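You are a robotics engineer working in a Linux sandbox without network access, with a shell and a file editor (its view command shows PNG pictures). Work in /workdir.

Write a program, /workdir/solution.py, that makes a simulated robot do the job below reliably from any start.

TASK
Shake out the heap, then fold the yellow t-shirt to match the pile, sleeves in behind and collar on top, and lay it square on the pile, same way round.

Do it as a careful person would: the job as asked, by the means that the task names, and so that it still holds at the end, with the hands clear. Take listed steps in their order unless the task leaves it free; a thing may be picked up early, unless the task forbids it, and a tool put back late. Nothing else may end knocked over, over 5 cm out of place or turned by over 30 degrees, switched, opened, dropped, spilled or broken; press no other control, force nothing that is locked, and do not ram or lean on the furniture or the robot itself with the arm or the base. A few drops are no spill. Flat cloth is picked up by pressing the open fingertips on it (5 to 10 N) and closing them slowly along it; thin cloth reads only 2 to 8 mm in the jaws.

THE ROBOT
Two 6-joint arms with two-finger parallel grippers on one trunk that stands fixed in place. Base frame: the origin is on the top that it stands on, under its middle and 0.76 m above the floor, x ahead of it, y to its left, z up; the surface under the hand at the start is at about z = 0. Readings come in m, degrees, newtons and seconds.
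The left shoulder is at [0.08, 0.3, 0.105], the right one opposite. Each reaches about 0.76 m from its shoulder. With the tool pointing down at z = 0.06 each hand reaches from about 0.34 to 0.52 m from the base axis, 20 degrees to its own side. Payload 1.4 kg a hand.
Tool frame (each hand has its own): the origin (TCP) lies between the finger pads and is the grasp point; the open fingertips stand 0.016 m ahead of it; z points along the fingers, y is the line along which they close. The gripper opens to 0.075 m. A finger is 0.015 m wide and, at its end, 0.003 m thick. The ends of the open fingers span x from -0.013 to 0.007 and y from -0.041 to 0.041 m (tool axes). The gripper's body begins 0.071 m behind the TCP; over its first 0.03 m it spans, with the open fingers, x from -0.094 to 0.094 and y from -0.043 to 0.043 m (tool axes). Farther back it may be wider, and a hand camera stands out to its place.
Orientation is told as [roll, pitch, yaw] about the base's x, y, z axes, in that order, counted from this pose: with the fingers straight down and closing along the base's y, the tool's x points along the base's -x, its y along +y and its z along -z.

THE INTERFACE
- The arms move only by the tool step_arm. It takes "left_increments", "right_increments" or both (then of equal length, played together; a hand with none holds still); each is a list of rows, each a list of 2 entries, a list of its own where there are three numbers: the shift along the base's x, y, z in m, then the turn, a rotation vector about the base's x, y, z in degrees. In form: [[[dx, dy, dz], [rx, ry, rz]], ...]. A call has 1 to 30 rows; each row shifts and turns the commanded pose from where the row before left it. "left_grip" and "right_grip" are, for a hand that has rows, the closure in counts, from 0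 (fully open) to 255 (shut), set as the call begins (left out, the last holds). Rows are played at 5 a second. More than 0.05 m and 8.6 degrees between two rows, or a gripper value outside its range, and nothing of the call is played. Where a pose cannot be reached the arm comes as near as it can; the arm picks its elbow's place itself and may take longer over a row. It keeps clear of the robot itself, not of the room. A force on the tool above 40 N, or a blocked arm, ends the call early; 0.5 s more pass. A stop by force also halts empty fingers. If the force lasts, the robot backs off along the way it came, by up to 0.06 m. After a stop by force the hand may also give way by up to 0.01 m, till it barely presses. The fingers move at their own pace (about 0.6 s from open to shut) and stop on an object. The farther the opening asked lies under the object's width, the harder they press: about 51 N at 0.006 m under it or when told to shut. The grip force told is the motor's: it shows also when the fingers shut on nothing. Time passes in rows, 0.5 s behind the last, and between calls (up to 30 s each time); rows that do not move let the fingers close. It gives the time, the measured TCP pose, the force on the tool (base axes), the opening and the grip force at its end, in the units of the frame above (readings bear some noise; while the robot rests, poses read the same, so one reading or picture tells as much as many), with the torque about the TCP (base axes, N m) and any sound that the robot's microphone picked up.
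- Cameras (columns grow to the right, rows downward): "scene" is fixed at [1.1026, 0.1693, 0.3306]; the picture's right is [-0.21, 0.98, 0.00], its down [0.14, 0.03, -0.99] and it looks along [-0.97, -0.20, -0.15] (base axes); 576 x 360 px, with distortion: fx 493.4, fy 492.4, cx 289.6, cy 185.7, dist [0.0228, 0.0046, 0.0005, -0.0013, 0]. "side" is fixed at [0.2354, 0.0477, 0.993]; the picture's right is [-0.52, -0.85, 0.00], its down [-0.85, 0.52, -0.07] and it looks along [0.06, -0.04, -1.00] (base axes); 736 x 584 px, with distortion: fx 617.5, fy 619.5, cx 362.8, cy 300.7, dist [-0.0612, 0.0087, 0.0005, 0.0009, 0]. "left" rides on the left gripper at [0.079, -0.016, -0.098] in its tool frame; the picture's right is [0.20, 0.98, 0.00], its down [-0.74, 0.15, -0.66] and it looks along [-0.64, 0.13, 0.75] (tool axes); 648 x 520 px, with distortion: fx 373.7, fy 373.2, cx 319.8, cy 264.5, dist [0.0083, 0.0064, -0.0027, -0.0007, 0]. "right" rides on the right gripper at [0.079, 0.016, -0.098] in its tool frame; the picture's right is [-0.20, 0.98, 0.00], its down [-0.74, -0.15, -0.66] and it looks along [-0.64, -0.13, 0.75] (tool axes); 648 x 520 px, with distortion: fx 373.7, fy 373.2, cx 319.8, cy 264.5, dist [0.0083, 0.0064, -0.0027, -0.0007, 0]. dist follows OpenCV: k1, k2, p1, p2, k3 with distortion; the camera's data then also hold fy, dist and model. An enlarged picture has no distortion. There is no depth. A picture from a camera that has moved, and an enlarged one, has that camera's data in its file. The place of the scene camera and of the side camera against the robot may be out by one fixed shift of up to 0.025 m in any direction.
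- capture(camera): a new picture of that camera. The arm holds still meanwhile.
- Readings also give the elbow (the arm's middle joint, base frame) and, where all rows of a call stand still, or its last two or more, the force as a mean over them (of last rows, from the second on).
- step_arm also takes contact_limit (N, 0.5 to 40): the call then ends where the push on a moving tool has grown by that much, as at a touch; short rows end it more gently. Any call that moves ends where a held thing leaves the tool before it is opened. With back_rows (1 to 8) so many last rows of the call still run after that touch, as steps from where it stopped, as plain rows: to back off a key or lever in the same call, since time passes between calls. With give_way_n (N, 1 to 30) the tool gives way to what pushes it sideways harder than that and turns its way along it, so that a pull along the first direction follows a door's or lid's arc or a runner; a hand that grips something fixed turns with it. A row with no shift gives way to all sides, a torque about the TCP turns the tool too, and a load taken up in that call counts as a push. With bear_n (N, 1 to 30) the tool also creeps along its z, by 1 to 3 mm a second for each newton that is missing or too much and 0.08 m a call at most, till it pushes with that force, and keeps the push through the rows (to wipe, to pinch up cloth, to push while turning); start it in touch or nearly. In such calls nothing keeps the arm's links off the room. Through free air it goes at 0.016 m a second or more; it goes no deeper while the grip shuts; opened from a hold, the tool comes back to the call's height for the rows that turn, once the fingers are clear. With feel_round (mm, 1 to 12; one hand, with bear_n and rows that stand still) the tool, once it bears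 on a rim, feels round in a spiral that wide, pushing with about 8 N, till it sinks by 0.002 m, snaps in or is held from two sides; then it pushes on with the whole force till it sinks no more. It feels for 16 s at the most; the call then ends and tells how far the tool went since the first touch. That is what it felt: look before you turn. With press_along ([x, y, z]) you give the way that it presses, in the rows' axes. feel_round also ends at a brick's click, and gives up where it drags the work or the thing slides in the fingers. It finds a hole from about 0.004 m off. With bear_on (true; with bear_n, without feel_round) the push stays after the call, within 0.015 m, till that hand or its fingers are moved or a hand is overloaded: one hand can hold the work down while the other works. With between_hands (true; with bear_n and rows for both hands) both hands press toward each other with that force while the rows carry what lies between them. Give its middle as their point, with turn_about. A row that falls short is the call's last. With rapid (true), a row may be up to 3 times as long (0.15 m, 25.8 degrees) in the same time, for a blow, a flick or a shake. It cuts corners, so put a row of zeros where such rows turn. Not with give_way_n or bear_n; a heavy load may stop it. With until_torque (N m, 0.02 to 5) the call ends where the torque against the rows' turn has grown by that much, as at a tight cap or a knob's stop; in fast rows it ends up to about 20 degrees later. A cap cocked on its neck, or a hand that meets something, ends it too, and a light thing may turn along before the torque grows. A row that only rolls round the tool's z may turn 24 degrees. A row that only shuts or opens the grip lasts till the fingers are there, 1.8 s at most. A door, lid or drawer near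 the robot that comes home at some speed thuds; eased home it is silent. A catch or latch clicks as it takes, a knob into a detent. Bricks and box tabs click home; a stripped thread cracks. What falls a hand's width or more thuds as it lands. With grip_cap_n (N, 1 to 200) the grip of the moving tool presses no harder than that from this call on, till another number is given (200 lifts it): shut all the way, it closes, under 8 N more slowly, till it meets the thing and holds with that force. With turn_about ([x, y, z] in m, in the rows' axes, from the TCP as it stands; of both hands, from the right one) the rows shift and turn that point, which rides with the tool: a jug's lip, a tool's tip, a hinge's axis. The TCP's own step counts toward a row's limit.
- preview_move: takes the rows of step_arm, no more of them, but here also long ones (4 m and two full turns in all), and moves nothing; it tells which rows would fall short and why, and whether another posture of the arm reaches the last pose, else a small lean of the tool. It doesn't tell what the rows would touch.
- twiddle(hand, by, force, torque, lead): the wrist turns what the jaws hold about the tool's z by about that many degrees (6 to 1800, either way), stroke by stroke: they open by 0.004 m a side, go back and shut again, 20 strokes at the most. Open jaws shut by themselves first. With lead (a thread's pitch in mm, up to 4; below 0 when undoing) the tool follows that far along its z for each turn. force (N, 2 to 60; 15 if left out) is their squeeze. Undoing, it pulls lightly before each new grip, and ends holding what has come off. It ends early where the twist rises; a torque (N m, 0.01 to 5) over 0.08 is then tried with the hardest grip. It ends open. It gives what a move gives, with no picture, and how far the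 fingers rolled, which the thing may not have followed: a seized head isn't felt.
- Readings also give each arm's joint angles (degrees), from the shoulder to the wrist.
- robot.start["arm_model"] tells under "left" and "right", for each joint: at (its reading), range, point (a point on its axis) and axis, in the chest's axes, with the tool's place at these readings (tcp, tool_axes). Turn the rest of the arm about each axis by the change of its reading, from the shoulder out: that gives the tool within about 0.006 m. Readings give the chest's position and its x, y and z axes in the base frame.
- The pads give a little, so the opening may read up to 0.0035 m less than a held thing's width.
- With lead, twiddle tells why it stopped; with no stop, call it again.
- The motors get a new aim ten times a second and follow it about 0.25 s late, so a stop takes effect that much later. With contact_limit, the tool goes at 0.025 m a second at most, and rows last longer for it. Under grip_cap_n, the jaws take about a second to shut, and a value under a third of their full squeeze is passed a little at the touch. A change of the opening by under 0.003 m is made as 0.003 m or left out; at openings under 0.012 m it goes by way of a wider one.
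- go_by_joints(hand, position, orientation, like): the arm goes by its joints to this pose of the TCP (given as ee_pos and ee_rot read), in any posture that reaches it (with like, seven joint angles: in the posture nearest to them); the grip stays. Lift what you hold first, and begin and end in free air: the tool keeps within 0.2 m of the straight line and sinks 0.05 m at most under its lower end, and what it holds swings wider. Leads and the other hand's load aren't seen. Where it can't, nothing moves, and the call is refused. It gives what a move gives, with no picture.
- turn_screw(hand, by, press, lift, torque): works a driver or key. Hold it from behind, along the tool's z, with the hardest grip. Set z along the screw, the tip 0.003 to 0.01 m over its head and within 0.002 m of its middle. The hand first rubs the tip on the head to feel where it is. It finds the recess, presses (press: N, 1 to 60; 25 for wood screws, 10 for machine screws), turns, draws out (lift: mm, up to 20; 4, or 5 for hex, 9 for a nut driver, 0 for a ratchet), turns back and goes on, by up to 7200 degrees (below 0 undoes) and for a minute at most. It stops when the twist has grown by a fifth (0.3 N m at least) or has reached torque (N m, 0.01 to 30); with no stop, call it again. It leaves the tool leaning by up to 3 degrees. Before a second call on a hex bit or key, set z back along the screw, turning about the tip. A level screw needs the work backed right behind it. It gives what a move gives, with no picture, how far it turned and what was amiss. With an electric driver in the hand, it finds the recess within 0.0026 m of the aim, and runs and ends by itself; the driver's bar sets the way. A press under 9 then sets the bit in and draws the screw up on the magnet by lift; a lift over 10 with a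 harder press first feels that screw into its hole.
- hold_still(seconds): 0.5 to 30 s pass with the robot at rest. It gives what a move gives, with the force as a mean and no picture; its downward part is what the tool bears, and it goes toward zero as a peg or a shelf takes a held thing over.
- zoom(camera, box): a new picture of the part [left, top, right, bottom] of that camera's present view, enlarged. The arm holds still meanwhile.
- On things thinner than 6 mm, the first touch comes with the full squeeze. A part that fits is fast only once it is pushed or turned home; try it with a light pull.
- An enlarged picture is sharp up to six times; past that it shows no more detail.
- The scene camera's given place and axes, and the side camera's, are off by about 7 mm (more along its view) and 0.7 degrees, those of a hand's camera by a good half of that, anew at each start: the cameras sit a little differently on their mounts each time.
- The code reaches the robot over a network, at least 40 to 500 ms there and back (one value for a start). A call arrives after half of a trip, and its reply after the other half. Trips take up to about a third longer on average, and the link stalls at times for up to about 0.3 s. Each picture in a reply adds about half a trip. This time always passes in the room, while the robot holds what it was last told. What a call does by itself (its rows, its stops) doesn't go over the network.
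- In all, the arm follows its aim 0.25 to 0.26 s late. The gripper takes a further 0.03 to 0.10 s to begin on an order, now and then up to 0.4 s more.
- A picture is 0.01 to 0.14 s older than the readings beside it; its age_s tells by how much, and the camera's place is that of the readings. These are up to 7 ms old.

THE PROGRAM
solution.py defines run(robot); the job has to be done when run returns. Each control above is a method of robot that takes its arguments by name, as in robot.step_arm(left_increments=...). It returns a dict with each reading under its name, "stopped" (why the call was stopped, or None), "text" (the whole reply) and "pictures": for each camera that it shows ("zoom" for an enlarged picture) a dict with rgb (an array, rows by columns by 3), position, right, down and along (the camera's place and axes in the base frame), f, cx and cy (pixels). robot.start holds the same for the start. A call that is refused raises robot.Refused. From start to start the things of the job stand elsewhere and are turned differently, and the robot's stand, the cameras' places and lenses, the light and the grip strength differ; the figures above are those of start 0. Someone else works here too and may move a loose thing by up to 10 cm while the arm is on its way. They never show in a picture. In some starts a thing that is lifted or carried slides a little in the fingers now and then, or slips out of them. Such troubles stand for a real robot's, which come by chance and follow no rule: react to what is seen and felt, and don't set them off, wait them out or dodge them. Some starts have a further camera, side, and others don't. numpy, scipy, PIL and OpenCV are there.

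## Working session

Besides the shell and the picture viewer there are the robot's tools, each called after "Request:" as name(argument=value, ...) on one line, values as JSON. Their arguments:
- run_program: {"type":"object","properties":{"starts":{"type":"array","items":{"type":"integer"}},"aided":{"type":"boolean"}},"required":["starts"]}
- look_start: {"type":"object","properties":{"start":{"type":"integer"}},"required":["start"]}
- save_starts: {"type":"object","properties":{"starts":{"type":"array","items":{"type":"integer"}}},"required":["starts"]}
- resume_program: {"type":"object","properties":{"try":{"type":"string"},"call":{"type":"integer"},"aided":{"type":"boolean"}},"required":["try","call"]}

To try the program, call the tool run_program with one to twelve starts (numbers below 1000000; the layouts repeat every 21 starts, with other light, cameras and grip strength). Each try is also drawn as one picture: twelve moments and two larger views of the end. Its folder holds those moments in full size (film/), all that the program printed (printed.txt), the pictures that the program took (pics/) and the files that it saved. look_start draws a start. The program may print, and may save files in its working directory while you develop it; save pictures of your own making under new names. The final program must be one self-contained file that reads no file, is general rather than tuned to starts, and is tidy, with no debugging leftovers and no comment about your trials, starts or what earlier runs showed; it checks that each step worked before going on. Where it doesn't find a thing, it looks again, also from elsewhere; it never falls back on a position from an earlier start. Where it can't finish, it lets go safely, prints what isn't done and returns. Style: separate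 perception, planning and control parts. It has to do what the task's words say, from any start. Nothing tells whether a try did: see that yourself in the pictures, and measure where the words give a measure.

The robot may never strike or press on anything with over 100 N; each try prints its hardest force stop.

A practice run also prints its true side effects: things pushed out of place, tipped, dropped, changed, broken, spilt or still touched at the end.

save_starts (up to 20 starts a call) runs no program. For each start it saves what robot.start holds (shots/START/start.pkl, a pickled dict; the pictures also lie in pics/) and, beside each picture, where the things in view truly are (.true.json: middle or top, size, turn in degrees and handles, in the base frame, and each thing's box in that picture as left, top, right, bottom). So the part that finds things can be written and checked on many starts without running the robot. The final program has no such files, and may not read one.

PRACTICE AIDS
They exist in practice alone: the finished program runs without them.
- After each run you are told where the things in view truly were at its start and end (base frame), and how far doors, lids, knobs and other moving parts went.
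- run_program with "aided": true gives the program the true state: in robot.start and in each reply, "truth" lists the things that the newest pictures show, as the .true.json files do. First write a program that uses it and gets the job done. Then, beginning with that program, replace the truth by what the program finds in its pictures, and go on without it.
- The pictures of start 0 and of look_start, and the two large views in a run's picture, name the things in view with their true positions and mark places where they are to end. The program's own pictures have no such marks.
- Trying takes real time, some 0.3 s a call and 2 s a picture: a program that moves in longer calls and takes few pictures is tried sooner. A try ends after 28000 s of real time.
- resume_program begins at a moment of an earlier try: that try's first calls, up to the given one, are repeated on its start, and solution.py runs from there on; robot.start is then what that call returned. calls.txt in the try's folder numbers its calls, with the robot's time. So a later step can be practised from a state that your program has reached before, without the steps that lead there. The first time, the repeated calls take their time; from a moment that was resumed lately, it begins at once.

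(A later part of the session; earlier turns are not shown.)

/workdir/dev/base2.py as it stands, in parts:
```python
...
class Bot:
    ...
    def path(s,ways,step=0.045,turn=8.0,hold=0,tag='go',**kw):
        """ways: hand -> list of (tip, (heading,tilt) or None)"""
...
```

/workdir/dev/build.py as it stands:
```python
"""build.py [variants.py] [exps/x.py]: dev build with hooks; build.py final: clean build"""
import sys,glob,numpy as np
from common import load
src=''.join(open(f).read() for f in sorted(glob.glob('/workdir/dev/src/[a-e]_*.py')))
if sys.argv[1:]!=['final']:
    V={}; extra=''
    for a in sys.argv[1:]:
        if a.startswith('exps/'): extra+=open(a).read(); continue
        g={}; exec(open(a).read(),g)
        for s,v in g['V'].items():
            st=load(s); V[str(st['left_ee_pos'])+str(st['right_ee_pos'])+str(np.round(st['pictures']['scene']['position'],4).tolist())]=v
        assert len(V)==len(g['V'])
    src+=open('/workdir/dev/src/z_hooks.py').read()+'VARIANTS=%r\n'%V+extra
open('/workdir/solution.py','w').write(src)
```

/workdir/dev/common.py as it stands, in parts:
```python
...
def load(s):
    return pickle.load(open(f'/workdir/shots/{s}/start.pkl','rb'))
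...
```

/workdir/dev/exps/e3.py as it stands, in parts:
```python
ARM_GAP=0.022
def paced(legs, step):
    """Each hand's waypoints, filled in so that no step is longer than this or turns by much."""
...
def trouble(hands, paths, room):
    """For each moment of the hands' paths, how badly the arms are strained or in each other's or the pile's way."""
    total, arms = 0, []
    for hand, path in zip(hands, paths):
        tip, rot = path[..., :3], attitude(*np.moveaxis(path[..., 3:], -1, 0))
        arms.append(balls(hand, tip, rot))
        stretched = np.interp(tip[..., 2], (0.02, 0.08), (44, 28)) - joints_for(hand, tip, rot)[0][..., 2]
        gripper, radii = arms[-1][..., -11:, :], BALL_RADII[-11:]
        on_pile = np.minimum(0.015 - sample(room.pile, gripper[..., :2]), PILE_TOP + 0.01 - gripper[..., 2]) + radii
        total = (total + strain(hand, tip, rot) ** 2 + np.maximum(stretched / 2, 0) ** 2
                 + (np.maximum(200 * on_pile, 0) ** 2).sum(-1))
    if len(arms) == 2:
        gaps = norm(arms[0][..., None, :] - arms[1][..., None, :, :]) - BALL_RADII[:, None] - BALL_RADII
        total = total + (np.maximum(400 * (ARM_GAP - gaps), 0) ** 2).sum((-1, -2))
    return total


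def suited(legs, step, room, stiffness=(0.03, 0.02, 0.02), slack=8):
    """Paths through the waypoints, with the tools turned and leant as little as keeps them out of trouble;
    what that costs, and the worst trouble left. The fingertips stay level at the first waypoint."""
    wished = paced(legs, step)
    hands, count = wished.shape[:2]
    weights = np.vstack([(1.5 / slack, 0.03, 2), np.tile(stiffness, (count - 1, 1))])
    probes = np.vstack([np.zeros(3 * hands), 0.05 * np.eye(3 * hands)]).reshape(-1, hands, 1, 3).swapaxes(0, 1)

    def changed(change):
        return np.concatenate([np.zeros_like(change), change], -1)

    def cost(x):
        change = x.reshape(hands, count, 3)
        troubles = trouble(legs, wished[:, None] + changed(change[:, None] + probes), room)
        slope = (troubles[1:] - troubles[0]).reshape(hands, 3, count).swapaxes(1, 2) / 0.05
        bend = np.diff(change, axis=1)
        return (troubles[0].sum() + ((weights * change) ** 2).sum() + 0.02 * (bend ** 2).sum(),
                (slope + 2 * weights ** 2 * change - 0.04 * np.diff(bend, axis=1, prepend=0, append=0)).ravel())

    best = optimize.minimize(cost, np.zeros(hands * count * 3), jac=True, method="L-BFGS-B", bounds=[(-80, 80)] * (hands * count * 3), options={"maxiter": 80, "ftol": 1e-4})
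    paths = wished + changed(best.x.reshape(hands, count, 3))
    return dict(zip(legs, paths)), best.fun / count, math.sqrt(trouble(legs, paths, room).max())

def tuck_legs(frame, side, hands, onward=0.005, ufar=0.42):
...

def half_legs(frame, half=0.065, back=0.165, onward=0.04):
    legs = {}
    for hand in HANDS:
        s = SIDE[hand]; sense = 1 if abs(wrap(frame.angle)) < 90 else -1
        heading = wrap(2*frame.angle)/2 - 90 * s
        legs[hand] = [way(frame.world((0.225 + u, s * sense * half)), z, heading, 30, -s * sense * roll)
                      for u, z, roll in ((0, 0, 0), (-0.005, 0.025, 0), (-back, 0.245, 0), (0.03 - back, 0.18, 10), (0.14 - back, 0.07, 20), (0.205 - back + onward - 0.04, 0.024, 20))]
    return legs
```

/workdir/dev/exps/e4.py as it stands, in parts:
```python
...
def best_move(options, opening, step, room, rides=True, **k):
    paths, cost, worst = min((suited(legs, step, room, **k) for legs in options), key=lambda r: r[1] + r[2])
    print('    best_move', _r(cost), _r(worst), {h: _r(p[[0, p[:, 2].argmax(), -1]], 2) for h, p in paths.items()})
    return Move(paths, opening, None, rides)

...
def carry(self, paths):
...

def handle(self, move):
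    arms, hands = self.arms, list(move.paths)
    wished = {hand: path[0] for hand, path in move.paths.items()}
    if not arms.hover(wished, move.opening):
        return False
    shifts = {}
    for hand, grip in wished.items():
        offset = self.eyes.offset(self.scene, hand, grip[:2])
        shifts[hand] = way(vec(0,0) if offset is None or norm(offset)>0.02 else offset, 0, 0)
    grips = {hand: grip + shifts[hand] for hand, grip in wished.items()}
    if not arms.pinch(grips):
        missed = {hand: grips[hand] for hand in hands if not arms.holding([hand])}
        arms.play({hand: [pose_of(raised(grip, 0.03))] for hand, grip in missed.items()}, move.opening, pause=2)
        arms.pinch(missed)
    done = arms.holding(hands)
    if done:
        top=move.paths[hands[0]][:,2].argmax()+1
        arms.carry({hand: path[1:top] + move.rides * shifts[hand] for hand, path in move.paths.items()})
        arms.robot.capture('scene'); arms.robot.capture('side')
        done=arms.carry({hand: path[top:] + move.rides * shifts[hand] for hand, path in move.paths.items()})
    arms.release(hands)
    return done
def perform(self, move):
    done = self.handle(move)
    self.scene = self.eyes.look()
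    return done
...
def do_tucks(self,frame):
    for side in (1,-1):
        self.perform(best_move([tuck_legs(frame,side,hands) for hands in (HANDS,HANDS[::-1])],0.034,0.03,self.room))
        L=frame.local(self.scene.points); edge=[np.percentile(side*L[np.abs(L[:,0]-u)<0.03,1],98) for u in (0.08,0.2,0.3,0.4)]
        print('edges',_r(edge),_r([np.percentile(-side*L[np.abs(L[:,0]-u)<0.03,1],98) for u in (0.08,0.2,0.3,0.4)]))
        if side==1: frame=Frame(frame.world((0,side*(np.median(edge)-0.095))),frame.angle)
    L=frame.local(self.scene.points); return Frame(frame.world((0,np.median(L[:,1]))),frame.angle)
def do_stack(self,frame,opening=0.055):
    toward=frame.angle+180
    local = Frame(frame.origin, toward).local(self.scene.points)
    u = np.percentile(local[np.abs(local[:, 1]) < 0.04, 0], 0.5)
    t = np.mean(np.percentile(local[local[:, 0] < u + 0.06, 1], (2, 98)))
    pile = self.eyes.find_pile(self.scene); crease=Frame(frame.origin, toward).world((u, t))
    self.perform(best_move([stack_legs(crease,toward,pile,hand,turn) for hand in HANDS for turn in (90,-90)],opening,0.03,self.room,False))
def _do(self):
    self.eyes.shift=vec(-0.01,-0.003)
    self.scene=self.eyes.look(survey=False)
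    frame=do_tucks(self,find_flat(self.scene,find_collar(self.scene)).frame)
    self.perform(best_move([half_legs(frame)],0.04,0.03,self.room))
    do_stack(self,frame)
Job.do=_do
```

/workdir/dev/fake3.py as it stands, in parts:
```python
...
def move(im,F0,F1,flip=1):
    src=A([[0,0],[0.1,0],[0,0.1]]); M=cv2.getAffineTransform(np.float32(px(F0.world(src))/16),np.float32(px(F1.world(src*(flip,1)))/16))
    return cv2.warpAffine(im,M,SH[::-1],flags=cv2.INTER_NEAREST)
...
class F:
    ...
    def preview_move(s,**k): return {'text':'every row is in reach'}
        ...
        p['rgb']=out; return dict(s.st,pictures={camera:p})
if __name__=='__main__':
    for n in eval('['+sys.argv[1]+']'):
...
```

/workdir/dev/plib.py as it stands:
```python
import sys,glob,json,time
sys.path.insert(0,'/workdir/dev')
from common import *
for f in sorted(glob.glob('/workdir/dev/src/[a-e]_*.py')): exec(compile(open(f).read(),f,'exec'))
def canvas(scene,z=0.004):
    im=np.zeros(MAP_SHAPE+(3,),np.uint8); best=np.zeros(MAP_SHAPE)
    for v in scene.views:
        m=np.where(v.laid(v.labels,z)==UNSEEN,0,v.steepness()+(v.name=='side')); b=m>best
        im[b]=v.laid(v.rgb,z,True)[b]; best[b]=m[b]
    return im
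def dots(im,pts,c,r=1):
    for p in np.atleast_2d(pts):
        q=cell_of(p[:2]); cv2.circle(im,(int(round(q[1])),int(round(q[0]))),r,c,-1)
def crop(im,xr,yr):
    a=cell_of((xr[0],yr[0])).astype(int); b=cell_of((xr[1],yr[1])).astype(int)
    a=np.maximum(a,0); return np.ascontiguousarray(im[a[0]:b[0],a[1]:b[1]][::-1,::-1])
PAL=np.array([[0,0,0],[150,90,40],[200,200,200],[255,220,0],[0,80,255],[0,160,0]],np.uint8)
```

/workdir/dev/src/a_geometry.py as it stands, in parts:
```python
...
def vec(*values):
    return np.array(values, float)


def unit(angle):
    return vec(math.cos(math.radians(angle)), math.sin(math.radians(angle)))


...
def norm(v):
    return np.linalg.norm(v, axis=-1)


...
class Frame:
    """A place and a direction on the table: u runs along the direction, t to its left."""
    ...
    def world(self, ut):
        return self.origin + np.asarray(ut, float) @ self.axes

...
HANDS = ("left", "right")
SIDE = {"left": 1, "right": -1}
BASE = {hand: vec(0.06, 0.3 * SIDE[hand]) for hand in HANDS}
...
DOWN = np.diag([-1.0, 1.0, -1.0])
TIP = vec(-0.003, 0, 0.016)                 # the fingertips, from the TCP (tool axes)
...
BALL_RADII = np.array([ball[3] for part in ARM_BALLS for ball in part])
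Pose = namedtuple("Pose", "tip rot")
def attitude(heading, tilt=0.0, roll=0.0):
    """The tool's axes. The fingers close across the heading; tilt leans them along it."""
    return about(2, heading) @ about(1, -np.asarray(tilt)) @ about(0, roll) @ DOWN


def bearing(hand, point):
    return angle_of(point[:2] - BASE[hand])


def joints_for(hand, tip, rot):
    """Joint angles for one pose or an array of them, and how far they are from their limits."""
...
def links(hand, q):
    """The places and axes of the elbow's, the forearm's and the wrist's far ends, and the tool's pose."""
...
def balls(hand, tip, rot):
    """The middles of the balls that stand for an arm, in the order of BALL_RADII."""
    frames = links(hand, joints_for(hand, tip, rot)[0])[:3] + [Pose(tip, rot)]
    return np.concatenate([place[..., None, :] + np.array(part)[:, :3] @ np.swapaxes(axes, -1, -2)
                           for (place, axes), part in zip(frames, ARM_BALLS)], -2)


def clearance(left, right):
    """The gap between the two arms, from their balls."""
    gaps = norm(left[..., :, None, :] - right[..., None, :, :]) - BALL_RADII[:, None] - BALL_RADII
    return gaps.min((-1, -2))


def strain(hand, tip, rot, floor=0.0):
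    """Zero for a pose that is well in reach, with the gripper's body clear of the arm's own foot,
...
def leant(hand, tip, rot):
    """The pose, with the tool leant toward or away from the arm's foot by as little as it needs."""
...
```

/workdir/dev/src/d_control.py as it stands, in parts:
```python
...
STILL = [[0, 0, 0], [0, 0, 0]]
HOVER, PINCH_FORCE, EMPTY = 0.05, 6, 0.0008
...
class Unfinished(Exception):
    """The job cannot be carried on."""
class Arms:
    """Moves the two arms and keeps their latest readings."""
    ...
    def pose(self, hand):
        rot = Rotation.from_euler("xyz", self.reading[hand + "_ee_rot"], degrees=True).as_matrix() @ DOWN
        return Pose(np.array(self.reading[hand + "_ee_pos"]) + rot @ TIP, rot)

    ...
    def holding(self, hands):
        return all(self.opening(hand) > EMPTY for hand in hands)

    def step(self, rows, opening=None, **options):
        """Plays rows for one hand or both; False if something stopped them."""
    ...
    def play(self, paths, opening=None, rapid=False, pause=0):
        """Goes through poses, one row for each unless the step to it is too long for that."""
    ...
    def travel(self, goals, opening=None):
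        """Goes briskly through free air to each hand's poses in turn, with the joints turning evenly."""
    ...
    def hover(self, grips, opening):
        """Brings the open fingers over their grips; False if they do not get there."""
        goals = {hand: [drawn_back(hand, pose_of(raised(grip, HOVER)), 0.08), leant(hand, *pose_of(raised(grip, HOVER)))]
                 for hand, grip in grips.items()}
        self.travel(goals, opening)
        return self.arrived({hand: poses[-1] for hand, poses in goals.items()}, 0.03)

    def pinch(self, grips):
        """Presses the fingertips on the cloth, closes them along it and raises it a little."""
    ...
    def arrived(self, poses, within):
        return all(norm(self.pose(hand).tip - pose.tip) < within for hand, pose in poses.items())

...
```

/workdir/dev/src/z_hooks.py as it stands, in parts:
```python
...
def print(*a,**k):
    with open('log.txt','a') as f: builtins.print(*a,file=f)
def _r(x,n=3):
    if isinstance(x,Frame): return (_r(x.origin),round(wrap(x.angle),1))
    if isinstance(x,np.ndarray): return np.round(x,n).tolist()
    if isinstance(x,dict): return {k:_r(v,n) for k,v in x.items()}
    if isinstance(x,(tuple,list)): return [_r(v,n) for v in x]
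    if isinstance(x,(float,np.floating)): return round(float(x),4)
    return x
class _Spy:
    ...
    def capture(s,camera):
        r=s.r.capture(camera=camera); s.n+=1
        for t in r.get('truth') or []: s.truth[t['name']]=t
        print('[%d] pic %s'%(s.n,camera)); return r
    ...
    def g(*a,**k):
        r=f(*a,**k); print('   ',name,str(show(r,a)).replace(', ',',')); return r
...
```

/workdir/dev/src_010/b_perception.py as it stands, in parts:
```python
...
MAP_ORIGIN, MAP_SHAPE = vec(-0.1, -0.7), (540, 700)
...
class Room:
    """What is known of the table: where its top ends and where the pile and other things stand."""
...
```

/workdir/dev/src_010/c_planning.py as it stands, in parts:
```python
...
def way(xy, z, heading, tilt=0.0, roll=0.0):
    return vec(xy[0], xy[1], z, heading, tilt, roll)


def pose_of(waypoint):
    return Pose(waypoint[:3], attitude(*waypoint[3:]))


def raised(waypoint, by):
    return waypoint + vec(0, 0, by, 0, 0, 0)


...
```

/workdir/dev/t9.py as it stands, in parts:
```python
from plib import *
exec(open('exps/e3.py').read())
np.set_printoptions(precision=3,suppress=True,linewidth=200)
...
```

View /workdir/dev/out/m.png

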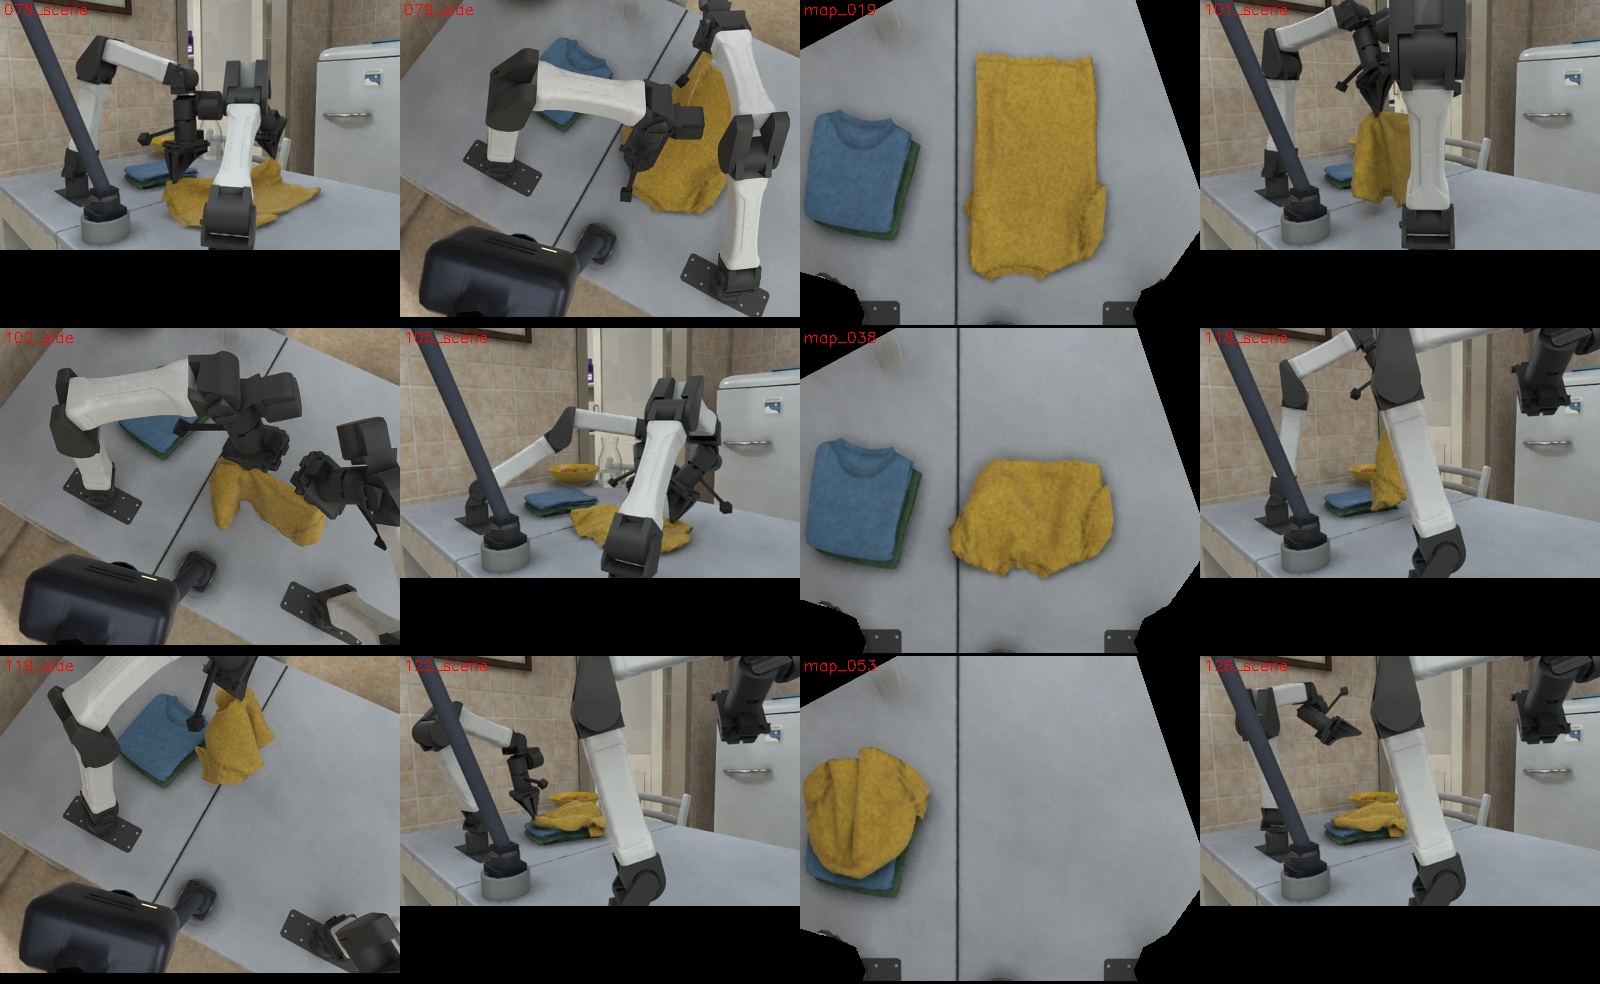

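```bash
cd /workdir/dev; cat > exps/e2.py <<'EOF'
def _survey(robot):
    rng=np.random.default_rng(int(robot.start['left_ee_pos'][0]*1e4)+int(robot.start['right_ee_pos'][2]*1e4))
    arms=Arms(robot); arms.step({h:[STILL]*3 for h in HANDS},0.02); out=[]; t0=_time.time()
    def rand(hand,x,y,tilt):
        while 1:
            tip=vec(rng.uniform(*x),SIDE[hand]*rng.uniform(*y),rng.uniform(0,0.2))
            rot=attitude(rng.uniform(-35,35),rng.uniform(*tilt),rng.uniform(-35,35))
            if strain(hand,tip,rot)==0 and joints_for(hand,tip,rot)[1]>8: return Pose(tip,rot)
    def gap(P): return clearance(*[balls(h,*P[h]) for h in HANDS])
    def rows(hand,poses):
        here=arms.pose(hand); r=[]
        for p in poses:
            r.append([(p.tip-p.rot@TIP-here.tip+here.rot@TIP).tolist(),Rotation.from_matrix(p.rot@here.rot.T).as_rotvec(degrees=True).tolist()]); here=p
        return r
    while len(out)<300 and _time.time()-t0<200:
        n,f=HANDS if rng.random()<0.5 else HANDS[::-1]
        P={n:rand(n,(0.14,0.36),(-0.16,0.06),(-15,25)),f:rand(f,(0.42,0.6),(-0.1,0.15),(10,50))}
        if not -0.01<gap(P)<0.07: continue
        Q=dict(P); Q[n]=Pose(P[n].tip+vec(0,SIDE[n]*0.11,0),P[n].rot)
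        if gap(Q)<0.075 or strain(n,*Q[n])>0: continue
        k={}
        for h in HANDS:
            q0,q1=joints_for(h,*arms.pose(h))[0],joints_for(h,*Q[h])[0]
            k[h+'_increments']=rows(h,[links(h,q)[-1] for q in np.linspace(q0,q1,5)[1:]]+[P[h]])
        try: txt=robot.preview_move(**k)['text']
        except robot.Refused as e: txt='REFUSED '+str(e)
        out.append(([tuple(Q[h]) for h in HANDS],[tuple(P[h]) for h in HANDS],txt))
    _pickle.dump(out,open('survey.pkl','wb')); print(len(out),_time.time()-t0)
def run(robot):
    try: _survey(robot)
    except Exception: print(_tb.format_exc())
EOF
python3 build.py exps/e2.py
```

```text
(no output)
```

Request:
run_program(starts=[2,4], aided=true)

```text
start 2: the program ran to its end; ended at 47 s after 301 calls; force stops 0; side effects: none; picture: runs/015_start2/film.png
truly, at the start (base frame, m): yellow t-shirt middle [0.205, 0.066, 0.033], its own corners (two of the hem, then the upper outer ends) [[0.131, 0.049, 0.002], [0.182, 0.064, 0.001], [0.257, -0.027, 0.001], [0.139, 0.129, 0.001]], the middle of its top edge [0.284, 0.045, 0.003], 19% lying open; folded blue t-shirt middle [0.339, 0.272, 0.031], turned -100.0 degrees; folded green t-shirt middle [0.336, 0.259, 0.01], turned -102.0 degrees; glass middle [0.635, 0.228, 0.045], turned -174.0 degrees; water carafe middle [0.66, 0.378, 0.105], turned 180.0 degrees; orange middle [0.57, 0.563, 0.038], turned -177.0 degrees; fruit bowl middle [0.605, 0.553, 0.036], turned -180.0 degrees; apple middle [0.642, 0.554, 0.037], turned -179.0 degrees
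truly, at the end (base frame, m): yellow t-shirt middle [0.205, 0.066, 0.033], its own corners (two of the hem, then the upper outer ends) [[0.131, 0.049, 0.002], [0.182, 0.064, 0.001], [0.257, -0.027, 0.001], [0.139, 0.129, 0.001]], the middle of its top edge [0.284, 0.045, 0.003], 19% lying open; folded blue t-shirt middle [0.339, 0.272, 0.031], turned -100.0 degrees; folded green t-shirt middle [0.336, 0.259, 0.01], turned -102.0 degrees; glass middle [0.635, 0.228, 0.045], turned -174.0 degrees; water carafe middle [0.66, 0.378, 0.105], turned 180.0 degrees; orange middle [0.57, 0.563, 0.038], turned -177.0 degrees; fruit bowl middle [0.605, 0.553, 0.036], turned -180.0 degrees; apple middle [0.642, 0.554, 0.037], turned -179.0 degrees

start 4: the program ran to its end; ended at 20 s after 301 calls; force stops 0; side effects: none; picture: runs/015_start4/film.png
truly, at the start (base frame, m): yellow t-shirt middle [0.204, 0.036, 0.033], its own corners (two of the hem, then the upper outer ends) [[0.127, 0.039, 0.002], [0.181, 0.04, 0.001], [0.229, -0.067, 0.001], [0.157, 0.115, 0.001]], the middle of its top edge [0.274, -0.005, 0.003], 19% lying open; folded blue t-shirt middle [0.324, 0.264, 0.031], turned -67.0 degrees; folded green t-shirt middle [0.326, 0.256, 0.01], turned -70.0 degrees; glass middle [0.616, 0.263, 0.045], turned -170.0 degrees; water carafe middle [0.66, 0.378, 0.105], turned 180.0 degrees; orange middle [0.57, 0.563, 0.038], turned -177.0 degrees; fruit bowl middle [0.605, 0.553, 0.036], turned -180.0 degrees; apple middle [0.642, 0.554, 0.037], turned -179.0 degrees
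truly, at the end (base frame, m): yellow t-shirt middle [0.204, 0.036, 0.033], its own corners (two of the hem, then the upper outer ends) [[0.127, 0.039, 0.002], [0.181, 0.04, 0.001], [0.229, -0.067, 0.001], [0.157, 0.115, 0.001]], the middle of its top edge [0.274, -0.005, 0.003], 19% lying open; folded blue t-shirt middle [0.324, 0.264, 0.031], turned -67.0 degrees; folded green t-shirt middle [0.326, 0.256, 0.01], turned -70.0 degrees; glass middle [0.616, 0.263, 0.045], turned -170.0 degrees; water carafe middle [0.66, 0.378, 0.105], turned 180.0 degrees; orange middle [0.57, 0.563, 0.038], turned -177.0 degrees; fruit bowl middle [0.605, 0.553, 0.036], turned -180.0 degrees; apple middle [0.642, 0.554, 0.037], turned -179.0 degrees
```

```bash
cd /workdir/dev; cat ../runs/015_start*/log.txt; cat > fit1.py <<'EOF'
from plib import *
import re,collections
def data(run):
    D=[x for f in glob.glob(f'../runs/{run}_start*/survey.pkl') for x in pickle.load(open(f,'rb'))]
    B=[];C=[];cnt=collections.Counter()
    for far,near,txt in D:
        if txt.startswith('every'): C.append(near); continue
        sh={h:re.search(h+r' hand would fall short: row 5 \(row 5: the arm would meet the other arm; short by ([\d.]+) m and 0.0',txt) for h in HANDS}
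        if len(txt.split('\n'))!=sum(v is not None for v in sh.values()): cnt[re.sub(r'[\d.]+','#',txt)[:110]]+=1; continue
        B.append([(p[0]+vec(0,SIDE[h]*(float(sh[h][1]) if sh[h] else 0),0),p[1]) for h,p in zip(HANDS,near)])
    print(len(B),len(C),cnt.most_common(3))
    return [[(np.array([s[k][0] for s in S]),np.array([s[k][1] for s in S])) for k in (0,1)] for S in (B,C)]
if __name__=='__main__':
  for F in data('015'):
    a,b=[balls(h,*f) for h,f in zip(HANDS,F)]; G=(norm(a[:,:,None]-b[:,None])-BALL_RADII[:,None]-BALL_RADII).reshape(len(a),-1); g=G.min(1); print(np.percentile(g,[0,1,5,25,50,75,90,95,99,100]).round(4))
    k=G.argmin(1); n=len(BALL_RADII); P=[tuple(sorted((int(x//n),int(x%n)))) for x in k]
    for p,c in collections.Counter(P).most_common(12): v=g[[q==p for q in P]]; print('  ',p,c,np.percentile(v,[5,50,95]).round(3))
EOF
python3 fit1.py
```

```text
300 121.00325083732605
300 87.9156723022461
38 561 [("left hand would fall short: row # (row #: the arm would meet the robot's body; short by # m and # degrees; no ", 1)]
[-0.0089 -0.0078 -0.0049  0.0067  0.0106  0.0141  0.0277  0.0331  0.0372
  0.0376]
   (13, 25) 4 [0.011 0.012 0.016]
   (5, 13) 4 [0.01  0.013 0.017]
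   (6, 13) 3 [0.003 0.007 0.01 ]
   (12, 13) 2 [0.008 0.011 0.013]
   (13, 15) 2 [0.008 0.011 0.015]
   (12, 15) 2 [0.008 0.014 0.021]
   (5, 12) 2 [0.01  0.01  0.011]
   (6, 12) 2 [0.01  0.012 0.014]
   (13, 17) 2 [0.027 0.032 0.036]
   (4, 12) 2 [-0.002  0.005  0.011]
   (3, 12) 2 [0.031 0.034 0.037]
   (7, 13) 1 [0.006 0.006 0.006]
[-0.0095 -0.0046  0.002   0.0238  0.0362  0.0508  0.0617  0.065   0.0691
  0.0696]
   (13, 25) 48 [0.011 0.039 0.068]
   (11, 13) 36 [-0.003  0.032  0.068]
   (17, 25) 35 [0.011 0.038 0.064]
   (10, 13) 31 [0.001 0.036 0.068]
   (4, 12) 31 [-0.008  0.03   0.05 ]
   (8, 13) 27 [0.001 0.036 0.058]
   (3, 12) 25 [-0.002  0.03   0.062]
   (4, 13) 24 [0.007 0.038 0.068]
   (11, 12) 23 [0.002 0.027 0.064]
   (13, 18) 22 [0.026 0.046 0.063]
   (6, 13) 18 [0.014 0.032 0.066]
   (10, 12) 17 [0.004 0.034 0.069]
```

```bash
cd /workdir/dev; cat > t10.py <<'EOF'
from plib import *
def P(p,r): return vec(*p),Rotation.from_euler('xyz',r,degrees=True).as_matrix()@DOWN
for l,r in [(P([0.179,-0.0,0.058],[-2,-2,-2]),P([0.554,-0.026,0.041],[-4,-36,2])),(P([0.178,-0.004,0.067],[-2,-1,-1]),P([0.565,-0.017,0.084],[-1,-40,1])),(P([0.179,-0.01,0.079],[-3,-2,-1]),P([0.566,-0.017,0.088],[-1,-40,0])),(P([0.179,-0.025,0.094],[-6,-1,-1]),P([0.566,-0.048,0.122],[-3,-41,0])),
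   (P([0.203,-0.124,0.143],[-11,-4,6]),P([0.549,-0.141,0.134],[4,-38,-6])),(P([0.182,0.045,0.013],[1,-1,-1]),P([0.59,0.048,0.017],[3,-41,-2])),(P([0.185,-0.007,0.059],[-21,-1,0]),P([0.579,-0.006,0.067],[-18,-53,-3]))]:
    a,b=balls('left',*l),balls('right',*r); G=norm(a[:,None]-b)-BALL_RADII[:,None]-BALL_RADII; print(G.min().round(3),np.unravel_index(G.argmin(),G.shape),joints_for('left',*l)[0].round(),joints_for('right',*r)[0].round())
EOF
python3 t10.py; cat ../runs/014_start2/pics/079_side.json | head -30
```

```text
0.022 (np.int64(12), np.int64(5)) [-62.  13. 101.  63.   1. -60.] [ 34.  49.  56.  46. -22.  28.]
0.023 (np.int64(12), np.int64(5)) [-62.  14.  98.  66.  -0. -61.] [ 34.  47.  50.  48. -21.  27.]
0.011 (np.int64(12), np.int64(5)) [-63.  14.  96.  67.   0. -62.] [ 34.  48.  48.  50. -22.  28.]
0.021 (np.int64(12), np.int64(5)) [-63.  14.  92.  68.  -2. -62.] [ 32.  44.  48.  53. -23.  26.]
0.005 (np.int64(12), np.int64(5)) [-67.  33.  54.  81.   0. -72.] [ 21.  27.  71.  45. -12.  21.]
0.013 (np.int64(12), np.int64(5)) [-58.  11. 115.  55.   1. -57.] [ 38.  69.  25.  50. -22.  31.]
0.017 (np.int64(13), np.int64(5)) [-56.   1. 118.  42. -11. -58.] [ 41.  64.  29.  57. -49.  39.]
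{"position": [-0.0969, -0.0569, 0.971], "right": [0.4729, -0.8811, 0.0], "down": [-0.8343, -0.4478, -0.3217], "along": [0.2835, 0.1521, -0.9468], "f": 746.2, "cx": 362.8, "cy": 300.7, "fy": 748.6, "dist": [-0.0612, 0.0087, 0.0005, 0.0009, 0], "model": "radial", "age_s": 0.033}
```

```bash
cd /workdir/dev; python3 - <<'EOF'
s=open('exps/e3.py').read()
s=s.replace("ARM_GAP=0.022","ARM_GAP=0.03").replace("total = total + (np.maximum(400 * (ARM_GAP - gaps), 0) ** 2).sum((-1, -2))","total = total + (np.maximum(300 * (ARM_GAP - gaps), 0) ** 2 + np.maximum(60 * (2 * ARM_GAP - gaps), 0) ** 2).sum((-1, -2))")
open('exps/e3.py','w').write(s)
EOF
cat > t8.py <<'EOF'
from plib import *
exec(open('exps/e3.py').read())
np.set_printoptions(precision=3,suppress=True,linewidth=200)
room=Room(); room.pile=np.ones(MAP_SHAPE,np.float32)
def gap(p): return clearance(*[balls(h,v[:,:3],attitude(*v[:,3:].T)) for h,v in p.items()]).min()
for ang in (0,-15,-30,-45):
    print('angle',ang)
    for y in (-0.12,-0.08,-0.04,0,0.04,0.08):
        o=''
        for side in (1,-1):
            F=Frame(Frame((0.35,y),ang).world((-0.225,0)),ang)
            for hands in (HANDS,HANDS[::-1]):
                p,c,w=suited(tuck_legs(F,side,hands),0.05,room); o+=' | s%2d far %s %5.1f %4.1f %.3f'%(side,hands[1][0],c,w,gap(p))
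        print('centre y %5.2f'%y,o)
EOF
OMP_NUM_THREADS=1 python3 t8.py
```

```text
angle 0
centre y -0.12  | s 1 far r   0.5  0.3 0.056 | s 1 far l   0.7  0.7 0.051 | s-1 far r   3.0  4.3 0.026 | s-1 far l  13.0  8.4 0.057
centre y -0.08  | s 1 far r   0.3  0.3 0.056 | s 1 far l   0.5  0.3 0.055 | s-1 far r   1.5  1.0 0.049 | s-1 far l   3.1  4.4 0.058
centre y -0.04  | s 1 far r   0.2  0.3 0.056 | s 1 far l   0.6  0.4 0.053 | s-1 far r   0.9  1.1 0.044 | s-1 far l   0.4  1.2 0.056
centre y  0.00  | s 1 far r   0.2  0.3 0.057 | s 1 far l   0.8  0.9 0.046 | s-1 far r   0.7  0.9 0.046 | s-1 far l   0.2  0.3 0.057
centre y  0.04  | s 1 far r   0.4  1.2 0.056 | s 1 far l   0.9  1.2 0.043 | s-1 far r   0.5  0.3 0.055 | s-1 far l   0.2  0.3 0.056
centre y  0.08  | s 1 far r   3.2  4.4 0.061 | s 1 far l   1.6  1.2 0.046 | s-1 far r   0.5  0.2 0.057 | s-1 far l   0.3  0.3 0.056
angle -15
centre y -0.12  | s 1 far r   0.2  0.3 0.056 | s 1 far l   2.7  2.6 0.030 | s-1 far r   1.1  0.4 0.054 | s-1 far l  23.3 11.2 0.053
centre y -0.08  | s 1 far r   0.1  0.2 0.058 | s 1 far l   2.3  2.1 0.042 | s-1 far r   0.6  0.4 0.054 | s-1 far l   5.8  6.2 0.057
centre y -0.04  | s 1 far r   0.1  0.1 0.059 | s 1 far l   2.3  1.8 0.041 | s-1 far r   0.5  0.7 0.052 | s-1 far l   1.0  2.3 0.043
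centre y  0.00  | s 1 far r   0.1  0.1 0.069 | s 1 far l   2.4  1.7 0.035 | s-1 far r   0.4  0.1 0.058 | s-1 far l   1.0  2.0 0.038
centre y  0.04  | s 1 far r   0.2  0.3 0.059 | s 1 far l   1.4  1.0 0.048 | s-1 far r   0.5  0.0 0.063 | s-1 far l   0.7  1.0 0.049
centre y  0.08  | s 1 far r   1.5  2.4 0.060 | s 1 far l   1.0  1.1 0.046 | s-1 far r   0.5  0.4 0.080 | s-1 far l   0.8  0.6 0.054
angle -30
centre y -0.12  | s 1 far r   0.1  0.1 0.065 | s 1 far l   7.2  5.5 0.030 | s-1 far r   0.4  0.7 0.049 | s-1 far l  31.0 13.0 0.029
centre y -0.08  | s 1 far r   0.1  0.1 0.083 | s 1 far l   3.9  3.0 0.030 | s-1 far r   0.2  0.1 0.058 | s-1 far l   9.3  7.9 0.029
centre y -0.04  | s 1 far r   0.1  0.1 0.101 | s 1 far l   3.9  2.4 0.035 | s-1 far r   0.5  0.3 0.088 | s-1 far l   2.5  3.6 0.029
centre y  0.00  | s 1 far r   0.1  0.1 0.085 | s 1 far l   2.9  2.5 0.033 | s-1 far r   0.3  0.0 0.107 | s-1 far l   2.0  2.1 0.041
centre y  0.04  | s 1 far r   0.2  0.1 0.084 | s 1 far l   1.8  1.2 0.048 | s-1 far r   0.5  0.2 0.131 | s-1 far l   1.9  1.1 0.044
centre y  0.08  | s 1 far r   1.1  0.7 0.081 | s 1 far l   1.6  1.1 0.048 | s-1 far r   1.6  0.8 0.142 | s-1 far l   1.9  1.2 0.042
angle -45
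centre y -0.12  | s 1 far r   0.1  0.1 0.126 | s 1 far l 120.0 21.3 0.009 | s-1 far r   0.1  0.1 0.066 | s-1 far l  34.1 13.7 0.025
centre y -0.08  | s 1 far r   0.2  0.1 0.118 | s 1 far l  76.1 15.8 0.021 | s-1 far r   0.1  0.1 0.093 | s-1 far l   9.6  7.8 0.026
centre y -0.04  | s 1 far r   0.1  0.0 0.123 | s 1 far l  34.7 10.1 0.016 | s-1 far r   0.1  0.1 0.121 | s-1 far l   4.3  3.2 0.029
centre y  0.00  | s 1 far r   0.1  0.1 0.122 | s 1 far l   8.2  3.9 0.027 | s-1 far r   0.1  0.1 0.137 | s-1 far l  29.0  9.3 0.014
centre y  0.04  | s 1 far r   2.9  3.4 0.123 | s 1 far l   3.9  3.3 0.028 | s-1 far r   0.2  0.2 0.124 | s-1 far l   4.0  1.9 0.040
centre y  0.08  | s 1 far r   1.2  0.7 0.147 | s 1 far l  46.8 19.8 -0.003 | s-1 far r   0.8  0.5 0.078 | s-1 far l   4.8  2.1 0.042
```

```bash
cd /workdir/dev; python3 - <<'EOF'
s=open('exps/e3.py').read()
s=s.replace("""    wished = paced(legs, step)
""","""    wished = paced(legs, step)
    wished = np.array([[backed(hand, path[0], 0.13), backed(hand, path[0], HOVER), *path,
                        backed(hand, path[-1], 0.04), backed(hand, path[-1], 0.11)] for hand, path in zip(legs, wished)])
""").replace("np.vstack([(1.5 / slack, 0.03, 2), np.tile(stiffness, (count - 1, 1))])","np.tile(stiffness, (count, 1))\n    weights[GRIP] = 1.5 / slack, 0.03, 2")
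s=s.replace("def suited(","""GRIP = 2
def backed(hand, waypoint, up):
    out = max(up - 0.05, 0) * np.clip((0.26 - norm(waypoint[:2] - BASE[hand])) / 0.1, 0, 1)
    return waypoint + way(out * unit(bearing(hand, waypoint)), up, 0)


def suited(""")
s=s.replace("((0, 0, 0), (-0.005, 0.025, 0), (-back, 0.245, 0), (0.03 - back, 0.18, 10), (0.14 - back, 0.07, 20), (0.205 - back + onward - 0.04, 0.024, 20))","((0, 0, 0), (-0.005, 0.025, 0), (-back, 0.225, 0), (0.035 - back, 0.16, 10), (-0.035, 0.06, 20), (onward, 0.02, 20))")
s=s.replace("half=0.065, back=0.165, onward=0.04","half=0.072, back=0.16, onward=0.03")
open('exps/e3.py','w').write(s)
s=open('exps/e4.py').read()
s=s.replace("_r(p[[0, p[:, 2].argmax(), -1]], 2)","_r(p[[GRIP, p[:, 2].argmax(), -3]], 2)")
a=s.index("def handle(");b=s.index("def perform(")
s=s[:a]+'''def hover(self, paths, opening):
    goals = {hand: [leant(hand, *pose_of(w)) for w in path[:GRIP]] for hand, path in paths.items()}
    self.travel(goals, opening)
    if not self.arrived({hand: poses[-1] for hand, poses in goals.items()}, 0.03):
        self.play({hand: poses[-1:] for hand, poses in goals.items()})
    return self.arrived({hand: poses[-1] for hand, poses in goals.items()}, 0.03)
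Arms.hover=hover
def release(self, paths):
    self.robot.capture('scene'); self.robot.capture('side')
    self.play({hand: [leant(hand, self.pose(hand).tip + w[:3] - path[-3, :3], attitude(*w[3:])) for w in path[-2:]] for hand, path in paths.items()}, 0.026, pause=3)
Arms.release=release
def handle(self, move):
    arms, hands = self.arms, list(move.paths)
    wished = {hand: path[GRIP] for hand, path in move.paths.items()}
    if not arms.hover(move.paths, move.opening):
        raise Unfinished('no hover')
    shifts = {}
    for hand, grip in wished.items():
        offset = self.eyes.offset(self.scene, hand, grip[:2])
        shifts[hand] = way(vec(0,0) if offset is None or norm(offset)>0.025 else offset, 0, 0)
    grips = {hand: grip + shifts[hand] for hand, grip in wished.items()}
    if not arms.pinch(grips):
        missed = {hand: grips[hand] for hand in hands if not arms.holding([hand])}
        arms.play({hand: [pose_of(raised(grip, 0.03))] for hand, grip in missed.items()}, move.opening, pause=2)
        arms.pinch(missed)
    done = arms.holding(hands)
    for hand in hands: shifts[hand][2] = np.clip(arms.pose(hand).tip[2] - grips[hand][2] - 0.006, -0.005, 0.01)
    if done:
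        top=GRIP+move.paths[hands[0]][GRIP:-2,2].argmax()+1
        arms.carry({hand: path[GRIP+1:top] + move.rides * shifts[hand] for hand, path in move.paths.items()})
        arms.robot.capture('scene'); arms.robot.capture('side')
        if top<len(move.paths[hands[0]])-2: done=arms.carry({hand: path[top:-2] + move.rides * shifts[hand] for hand, path in move.paths.items()})
    arms.release(move.paths)
    return done
'''+s[b:]
s=s.replace("    do_stack(self,frame)\n","")
s=s.replace("if side==1: frame=Frame(frame.world((0,side*(np.median(edge)-0.095))),frame.angle)","if side==1: frame=Frame(frame.world((0,side*(np.median(edge)-0.09))),frame.angle)")
open('exps/e4.py','w').write(s)
EOF
python3 build.py exps/e3.py exps/e4.py
```

```text
(no output)
```

Request:
resume_program(try="010_start2", call=49, aided=true)

```text
start 2: the program ran to its end; ended at 172 s after 50 calls; force stops 0; side effects: none; picture: runs/016_start2/film.png
truly, at the start (base frame, m): yellow t-shirt middle [0.205, 0.066, 0.033], its own corners (two of the hem, then the upper outer ends) [[0.131, 0.049, 0.002], [0.182, 0.064, 0.001], [0.257, -0.027, 0.001], [0.139, 0.129, 0.001]], the middle of its top edge [0.284, 0.045, 0.003], 19% lying open; folded blue t-shirt middle [0.339, 0.272, 0.031], turned -100.0 degrees; folded green t-shirt middle [0.336, 0.259, 0.01], turned -102.0 degrees; glass middle [0.635, 0.228, 0.045], turned -174.0 degrees; water carafe middle [0.66, 0.378, 0.105], turned 180.0 degrees; orange middle [0.57, 0.563, 0.038], turned -177.0 degrees; fruit bowl middle [0.605, 0.553, 0.036], turned -180.0 degrees; apple middle [0.642, 0.554, 0.037], turned -179.0 degrees
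truly, at the end (base frame, m): yellow t-shirt middle [0.312, -0.032, 0.016], its own corners (two of the hem, then the upper outer ends) [[0.233, 0.006, 0.008], [0.231, -0.083, 0.008], [0.253, -0.031, 0.007], [0.263, -0.027, 0.005]], the middle of its top edge [0.203, -0.038, 0.002], 29% lying open; folded blue t-shirt middle [0.34, 0.277, 0.031], turned -100.0 degrees; folded green t-shirt middle [0.336, 0.26, 0.01], turned -102.0 degrees; water carafe middle [0.66, 0.378, 0.105], turned 180.0 degrees; glass middle [0.635, 0.228, 0.045], turned -174.0 degrees
```

```bash
cd /workdir; d=$(ls -t runs | head -1); echo $d; cut -c1-260 runs/$d/log.txt | grep -v "pic " | grep -v "release\|park" | head -90; ls runs/$d runs/$d/pics | grep png | tr '\n' ' '
```

```text
016_start2
variant {} /workdir/runs/016_start2
    LOOK 1 views 1 area 0.1307 centre [0.367, -0.045] shift [-0.01, -0.003] TRUTH c [0.345, -0.043, 0.006] top 0.027 open 0.85 neck [0.152, -0.037, 0.002]
    find_collar [([0.142,-0.039],-1.1),3.2765,0.0081]
    find_flat [([0.136,-0.04],-0.8),0.9646,[0.0,0.1667],0.0]
    best_move 0.1963 0.2992 {'left': [[0.18, 0.05, 0.0, -0.22, 1.34, -0.02], [0.18, -0.07, 0.17, 0.73, 1.1, -19.51], [0.18, 0.06, 0.01, -0.08, 1.96, -24.3]], 'right': [[0.56, 0.03, 0.0, 0.84, 41.26, 0.02], [0.56, -0.09, 0.17, 5.37, 43.15, 3.51], [0.56, 0.04, 0
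[2] hover   t=102.9 w=10 |l11 [0.183,0.049,0.055] [-3,-2,0] F[1,0,1] g0.034 |r11 [0.556,0.036,0.052] [3,-42,3] F[8,7,2] g0.034  
    offset_seen [[-0.002,-0.01],0.0005]
    offset_seen [[0.012,0.006],0.0023]
[5] pinch   t=104.3 w=17 |l1 [0.181,0.043,0.013] [1,-1,0] F[0,0,0] g0.034 |r1 [0.573,0.039,0.017] [1,-42,0] F[-7,-6,-1] g0.034  
[6] pinch   t=105.7 w=26 |l4 [0.181,0.042,0.007] [0,-1,0] F[0,-1,5] g0.034 |r4 [0.576,0.039,0.015] [2,-43,0] F[4,2,4] g0.034  
[7] pinch   t=111.8 w=66 |l3 [0.181,0.037,0.005] [-1,-1,0] F[1,-1,10] g0.0051 |r3 [0.585,0.045,0.015] [4,-46,-3] F[1,0,8] g0.0027  
[8] carry   t=114.2 w=89 |l8 [0.182,-0.078,0.156] [-18,-2,1] F[2,-5,2] g0.0051 |r8 [0.554,-0.094,0.133] [-1,-38,8] F[-2,0,-2] g0.0027  
[9] carry   t=115.2 w=106 |l2 [0.178,-0.086,0.171] [-20,-1,1] F[0,1,-2] g0.0051 |r2 [0.567,-0.086,0.181] [4,-43,6] F[-4,-2,-4] g0.0027  
[12] carry   t=118.1 w=136 |l8 [0.179,0.041,0.015] [-24,-2,0] F[0,-1,1] g0.0051 |r8 [0.57,0.044,0.028] [-5,-45,4] F[-9,-11,-2] g0.0027  
    LOOK 17 views 1 area 0.1076 centre [0.371, -0.065] shift [-0.006, -0.005] TRUTH c [0.347, -0.051, 0.006] top 0.025 open 0.7 neck [0.154, -0.029, 0.002]
edges [0.103, 0.0985, 0.0982, 0.0936] [0.1508, 0.1575, 0.1419, 0.1365]
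    best_move 1.1336 1.258 {'left': [[0.18, -0.12, 0.0, 3.1, -7.88, -0.17], [0.18, 0.0, 0.17, 0.18, 2.96, -13.59], [0.18, -0.13, 0.01, 0.85, 8.44, -20.3]], 'right': [[0.56, -0.12, 0.0, 2.57, 40.46, 0.06], [0.56, 0.01, 0.17, -1.71, 35.11, 21.87], [0.56, -0.12, 
[18] hover   t=128.5 w=163 |l10 [0.18,-0.122,0.054] [-12,8,6] F[3,-4,2] g0.034 |r10 [0.554,-0.117,0.054] [6,-39,4] F[2,0,3] g0.034  
    offset_seen [[-0.01,-0.012],0.0004]
    offset_seen [[0.006,0.008],0.0015]
[21] pinch   t=130.1 w=169 |l2 [0.168,-0.136,0.013] [0,8,3] F[-4,8,-1] g0.034 |r2 [0.561,-0.108,0.015] [0,-40,2] F[-5,-2,0] g0.034  
[22] pinch   t=131.5 w=178 |l4 [0.169,-0.137,0.01] [-1,8,3] F[2,-5,6] g0.034 |r4 [0.567,-0.106,0.014] [1,-42,2] F[0,0,3] g0.034  
[23] pinch   t=137.5 w=223 |l3 [0.169,-0.14,0.009] [-2,9,3] F[0,-1,8] g0.0041 |r3 [0.576,-0.102,0.013] [2,-45,1] F[-2,-1,8] g0.0031  
[24] carry   t=139.8 w=238 |l8 [0.173,-0.007,0.149] [-12,-3,0] F[0,-2,-1] g0.0041 |r8 [0.548,0.008,0.14] [20,-34,1] F[-3,-2,-3] g0.0027  
[25] carry   t=140.8 w=244 |l2 [0.171,-0.009,0.173] [-13,-3,0] F[2,-4,1] g0.0041 |r2 [0.562,0.018,0.176] [24,-38,-3] F[-10,-5,-5] g0.0027  
[28] carry   t=143.5 w=259 |l8 [0.172,-0.138,0.023] [-21,-9,1] F[-1,5,1] g0.0041 |r8 [0.563,-0.112,0.021] [36,-26,-2] F[0,1,1] g0.0027  
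    LOOK 33 views 1 area 0.0796 centre [0.371, -0.036] shift [-0.008, -0.006] TRUTH c [0.348, -0.032, 0.008] top 0.025 open 0.53 neck [0.16, -0.041, 0.002]
edges [0.1012, 0.0894, 0.0867, 0.0887] [0.0889, 0.088, 0.0894, 0.0871]
    best_move 0.0527 0.2033 {'left': [[0.36, 0.04, 0.0, -90.82, 24.3, -0.01], [0.2, 0.04, 0.22, -90.58, 33.22, 0.17], [0.39, 0.04, 0.02, -88.14, 31.27, -15.43]], 'right': [[0.36, -0.11, 0.0, 89.18, 40.58, 0.0], [0.2, -0.11, 0.22, 88.95, 33.52, -0.16], [0.39, -
[34] hover   t=153.2 w=280 |l14 [0.363,0.036,0.052] [0,-25,-90] F[0,-1,1] g0.0401 |r14 [0.36,-0.108,0.052] [0,-41,89] F[3,0,3] g0.0401  
    offset_seen [[0.0,-0.012],0.0007]
    offset_seen [[0.0,0.014],0.0013]
[37] pinch   t=154.6 w=285 |l1 [0.364,0.025,0.014] [0,-24,-91] F[-3,2,0] g0.0401 |r1 [0.36,-0.095,0.012] [1,-40,89] F[1,-1,2] g0.0401  
[38] pinch   t=156.1 w=292 |l4 [0.364,0.024,0.013] [0,-25,-91] F[1,0,6] g0.0398 |r4 [0.362,-0.093,0.011] [0,-41,89] F[0,-1,4] g0.0401  
[39] pinch   t=158.9 w=313 |l3 [0.368,0.021,0.012] [2,-26,-91] F[0,1,8] g0.0048 |r3 [0.365,-0.088,0.01] [-2,-43,90] F[-1,-1,8] g0.0037  
[40] carry   t=161.5 w=350 |l10 [0.196,0.029,0.212] [-2,-31,-90] F[4,-2,4] g0.0048 |r10 [0.196,-0.099,0.211] [2,-31,88] F[2,-1,-2] g0.0037  
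[41] carry   t=162.4 w=371 |l1 [0.201,0.026,0.232] [0,-33,-91] F[0,1,-4] g0.0048 |r1 [0.201,-0.092,0.231] [-1,-33,89] F[-1,0,-3] g0.0037  
[44] carry   t=165.7 w=415 |l11 [0.396,0.023,0.03] [-14,-32,-88] F[3,-2,1] g0.0048 |r11 [0.385,-0.094,0.026] [16,-35,87] F[-6,-2,-1] g0.0037  
    LOOK 49 views 1 area 0.0453 centre [0.311, -0.037] shift [-0.008, -0.005] TRUTH c [0.312, -0.032, 0.016] top 0.043 open 0.29 neck [0.203, -0.038, 0.002]
END {'yellow t-shirt': {'name': 'yellow t-shirt', 'centre': [0.312, -0.032, 0.016], 'corners': [[0.212, -0.144, 0.009], [0.397, -0.117, 0.021], [0.405, 0.058, 0.029], [0.212, 0.073, 0.009]], 'top_z': 0.043, 'own_corners': [[0.233, 0.006, 0.008], [0.231, -0.083
film.png map_001.png map_017.png map_033.png map_049.png 065_side.png 066_side.png 069_left.png 070_right.png 077_scene.png 078_side.png 080_scene.png 081_side.png 084_side.png 087_left.png 088_right.png 095_scene.png 096_side.png 098_scene.png 099_side.png 102_side.png 105_left.png 106_right.png 113_scene.png 114_side.png 116_scene.png 117_side.png 120_side.png 121_scene.png 
```

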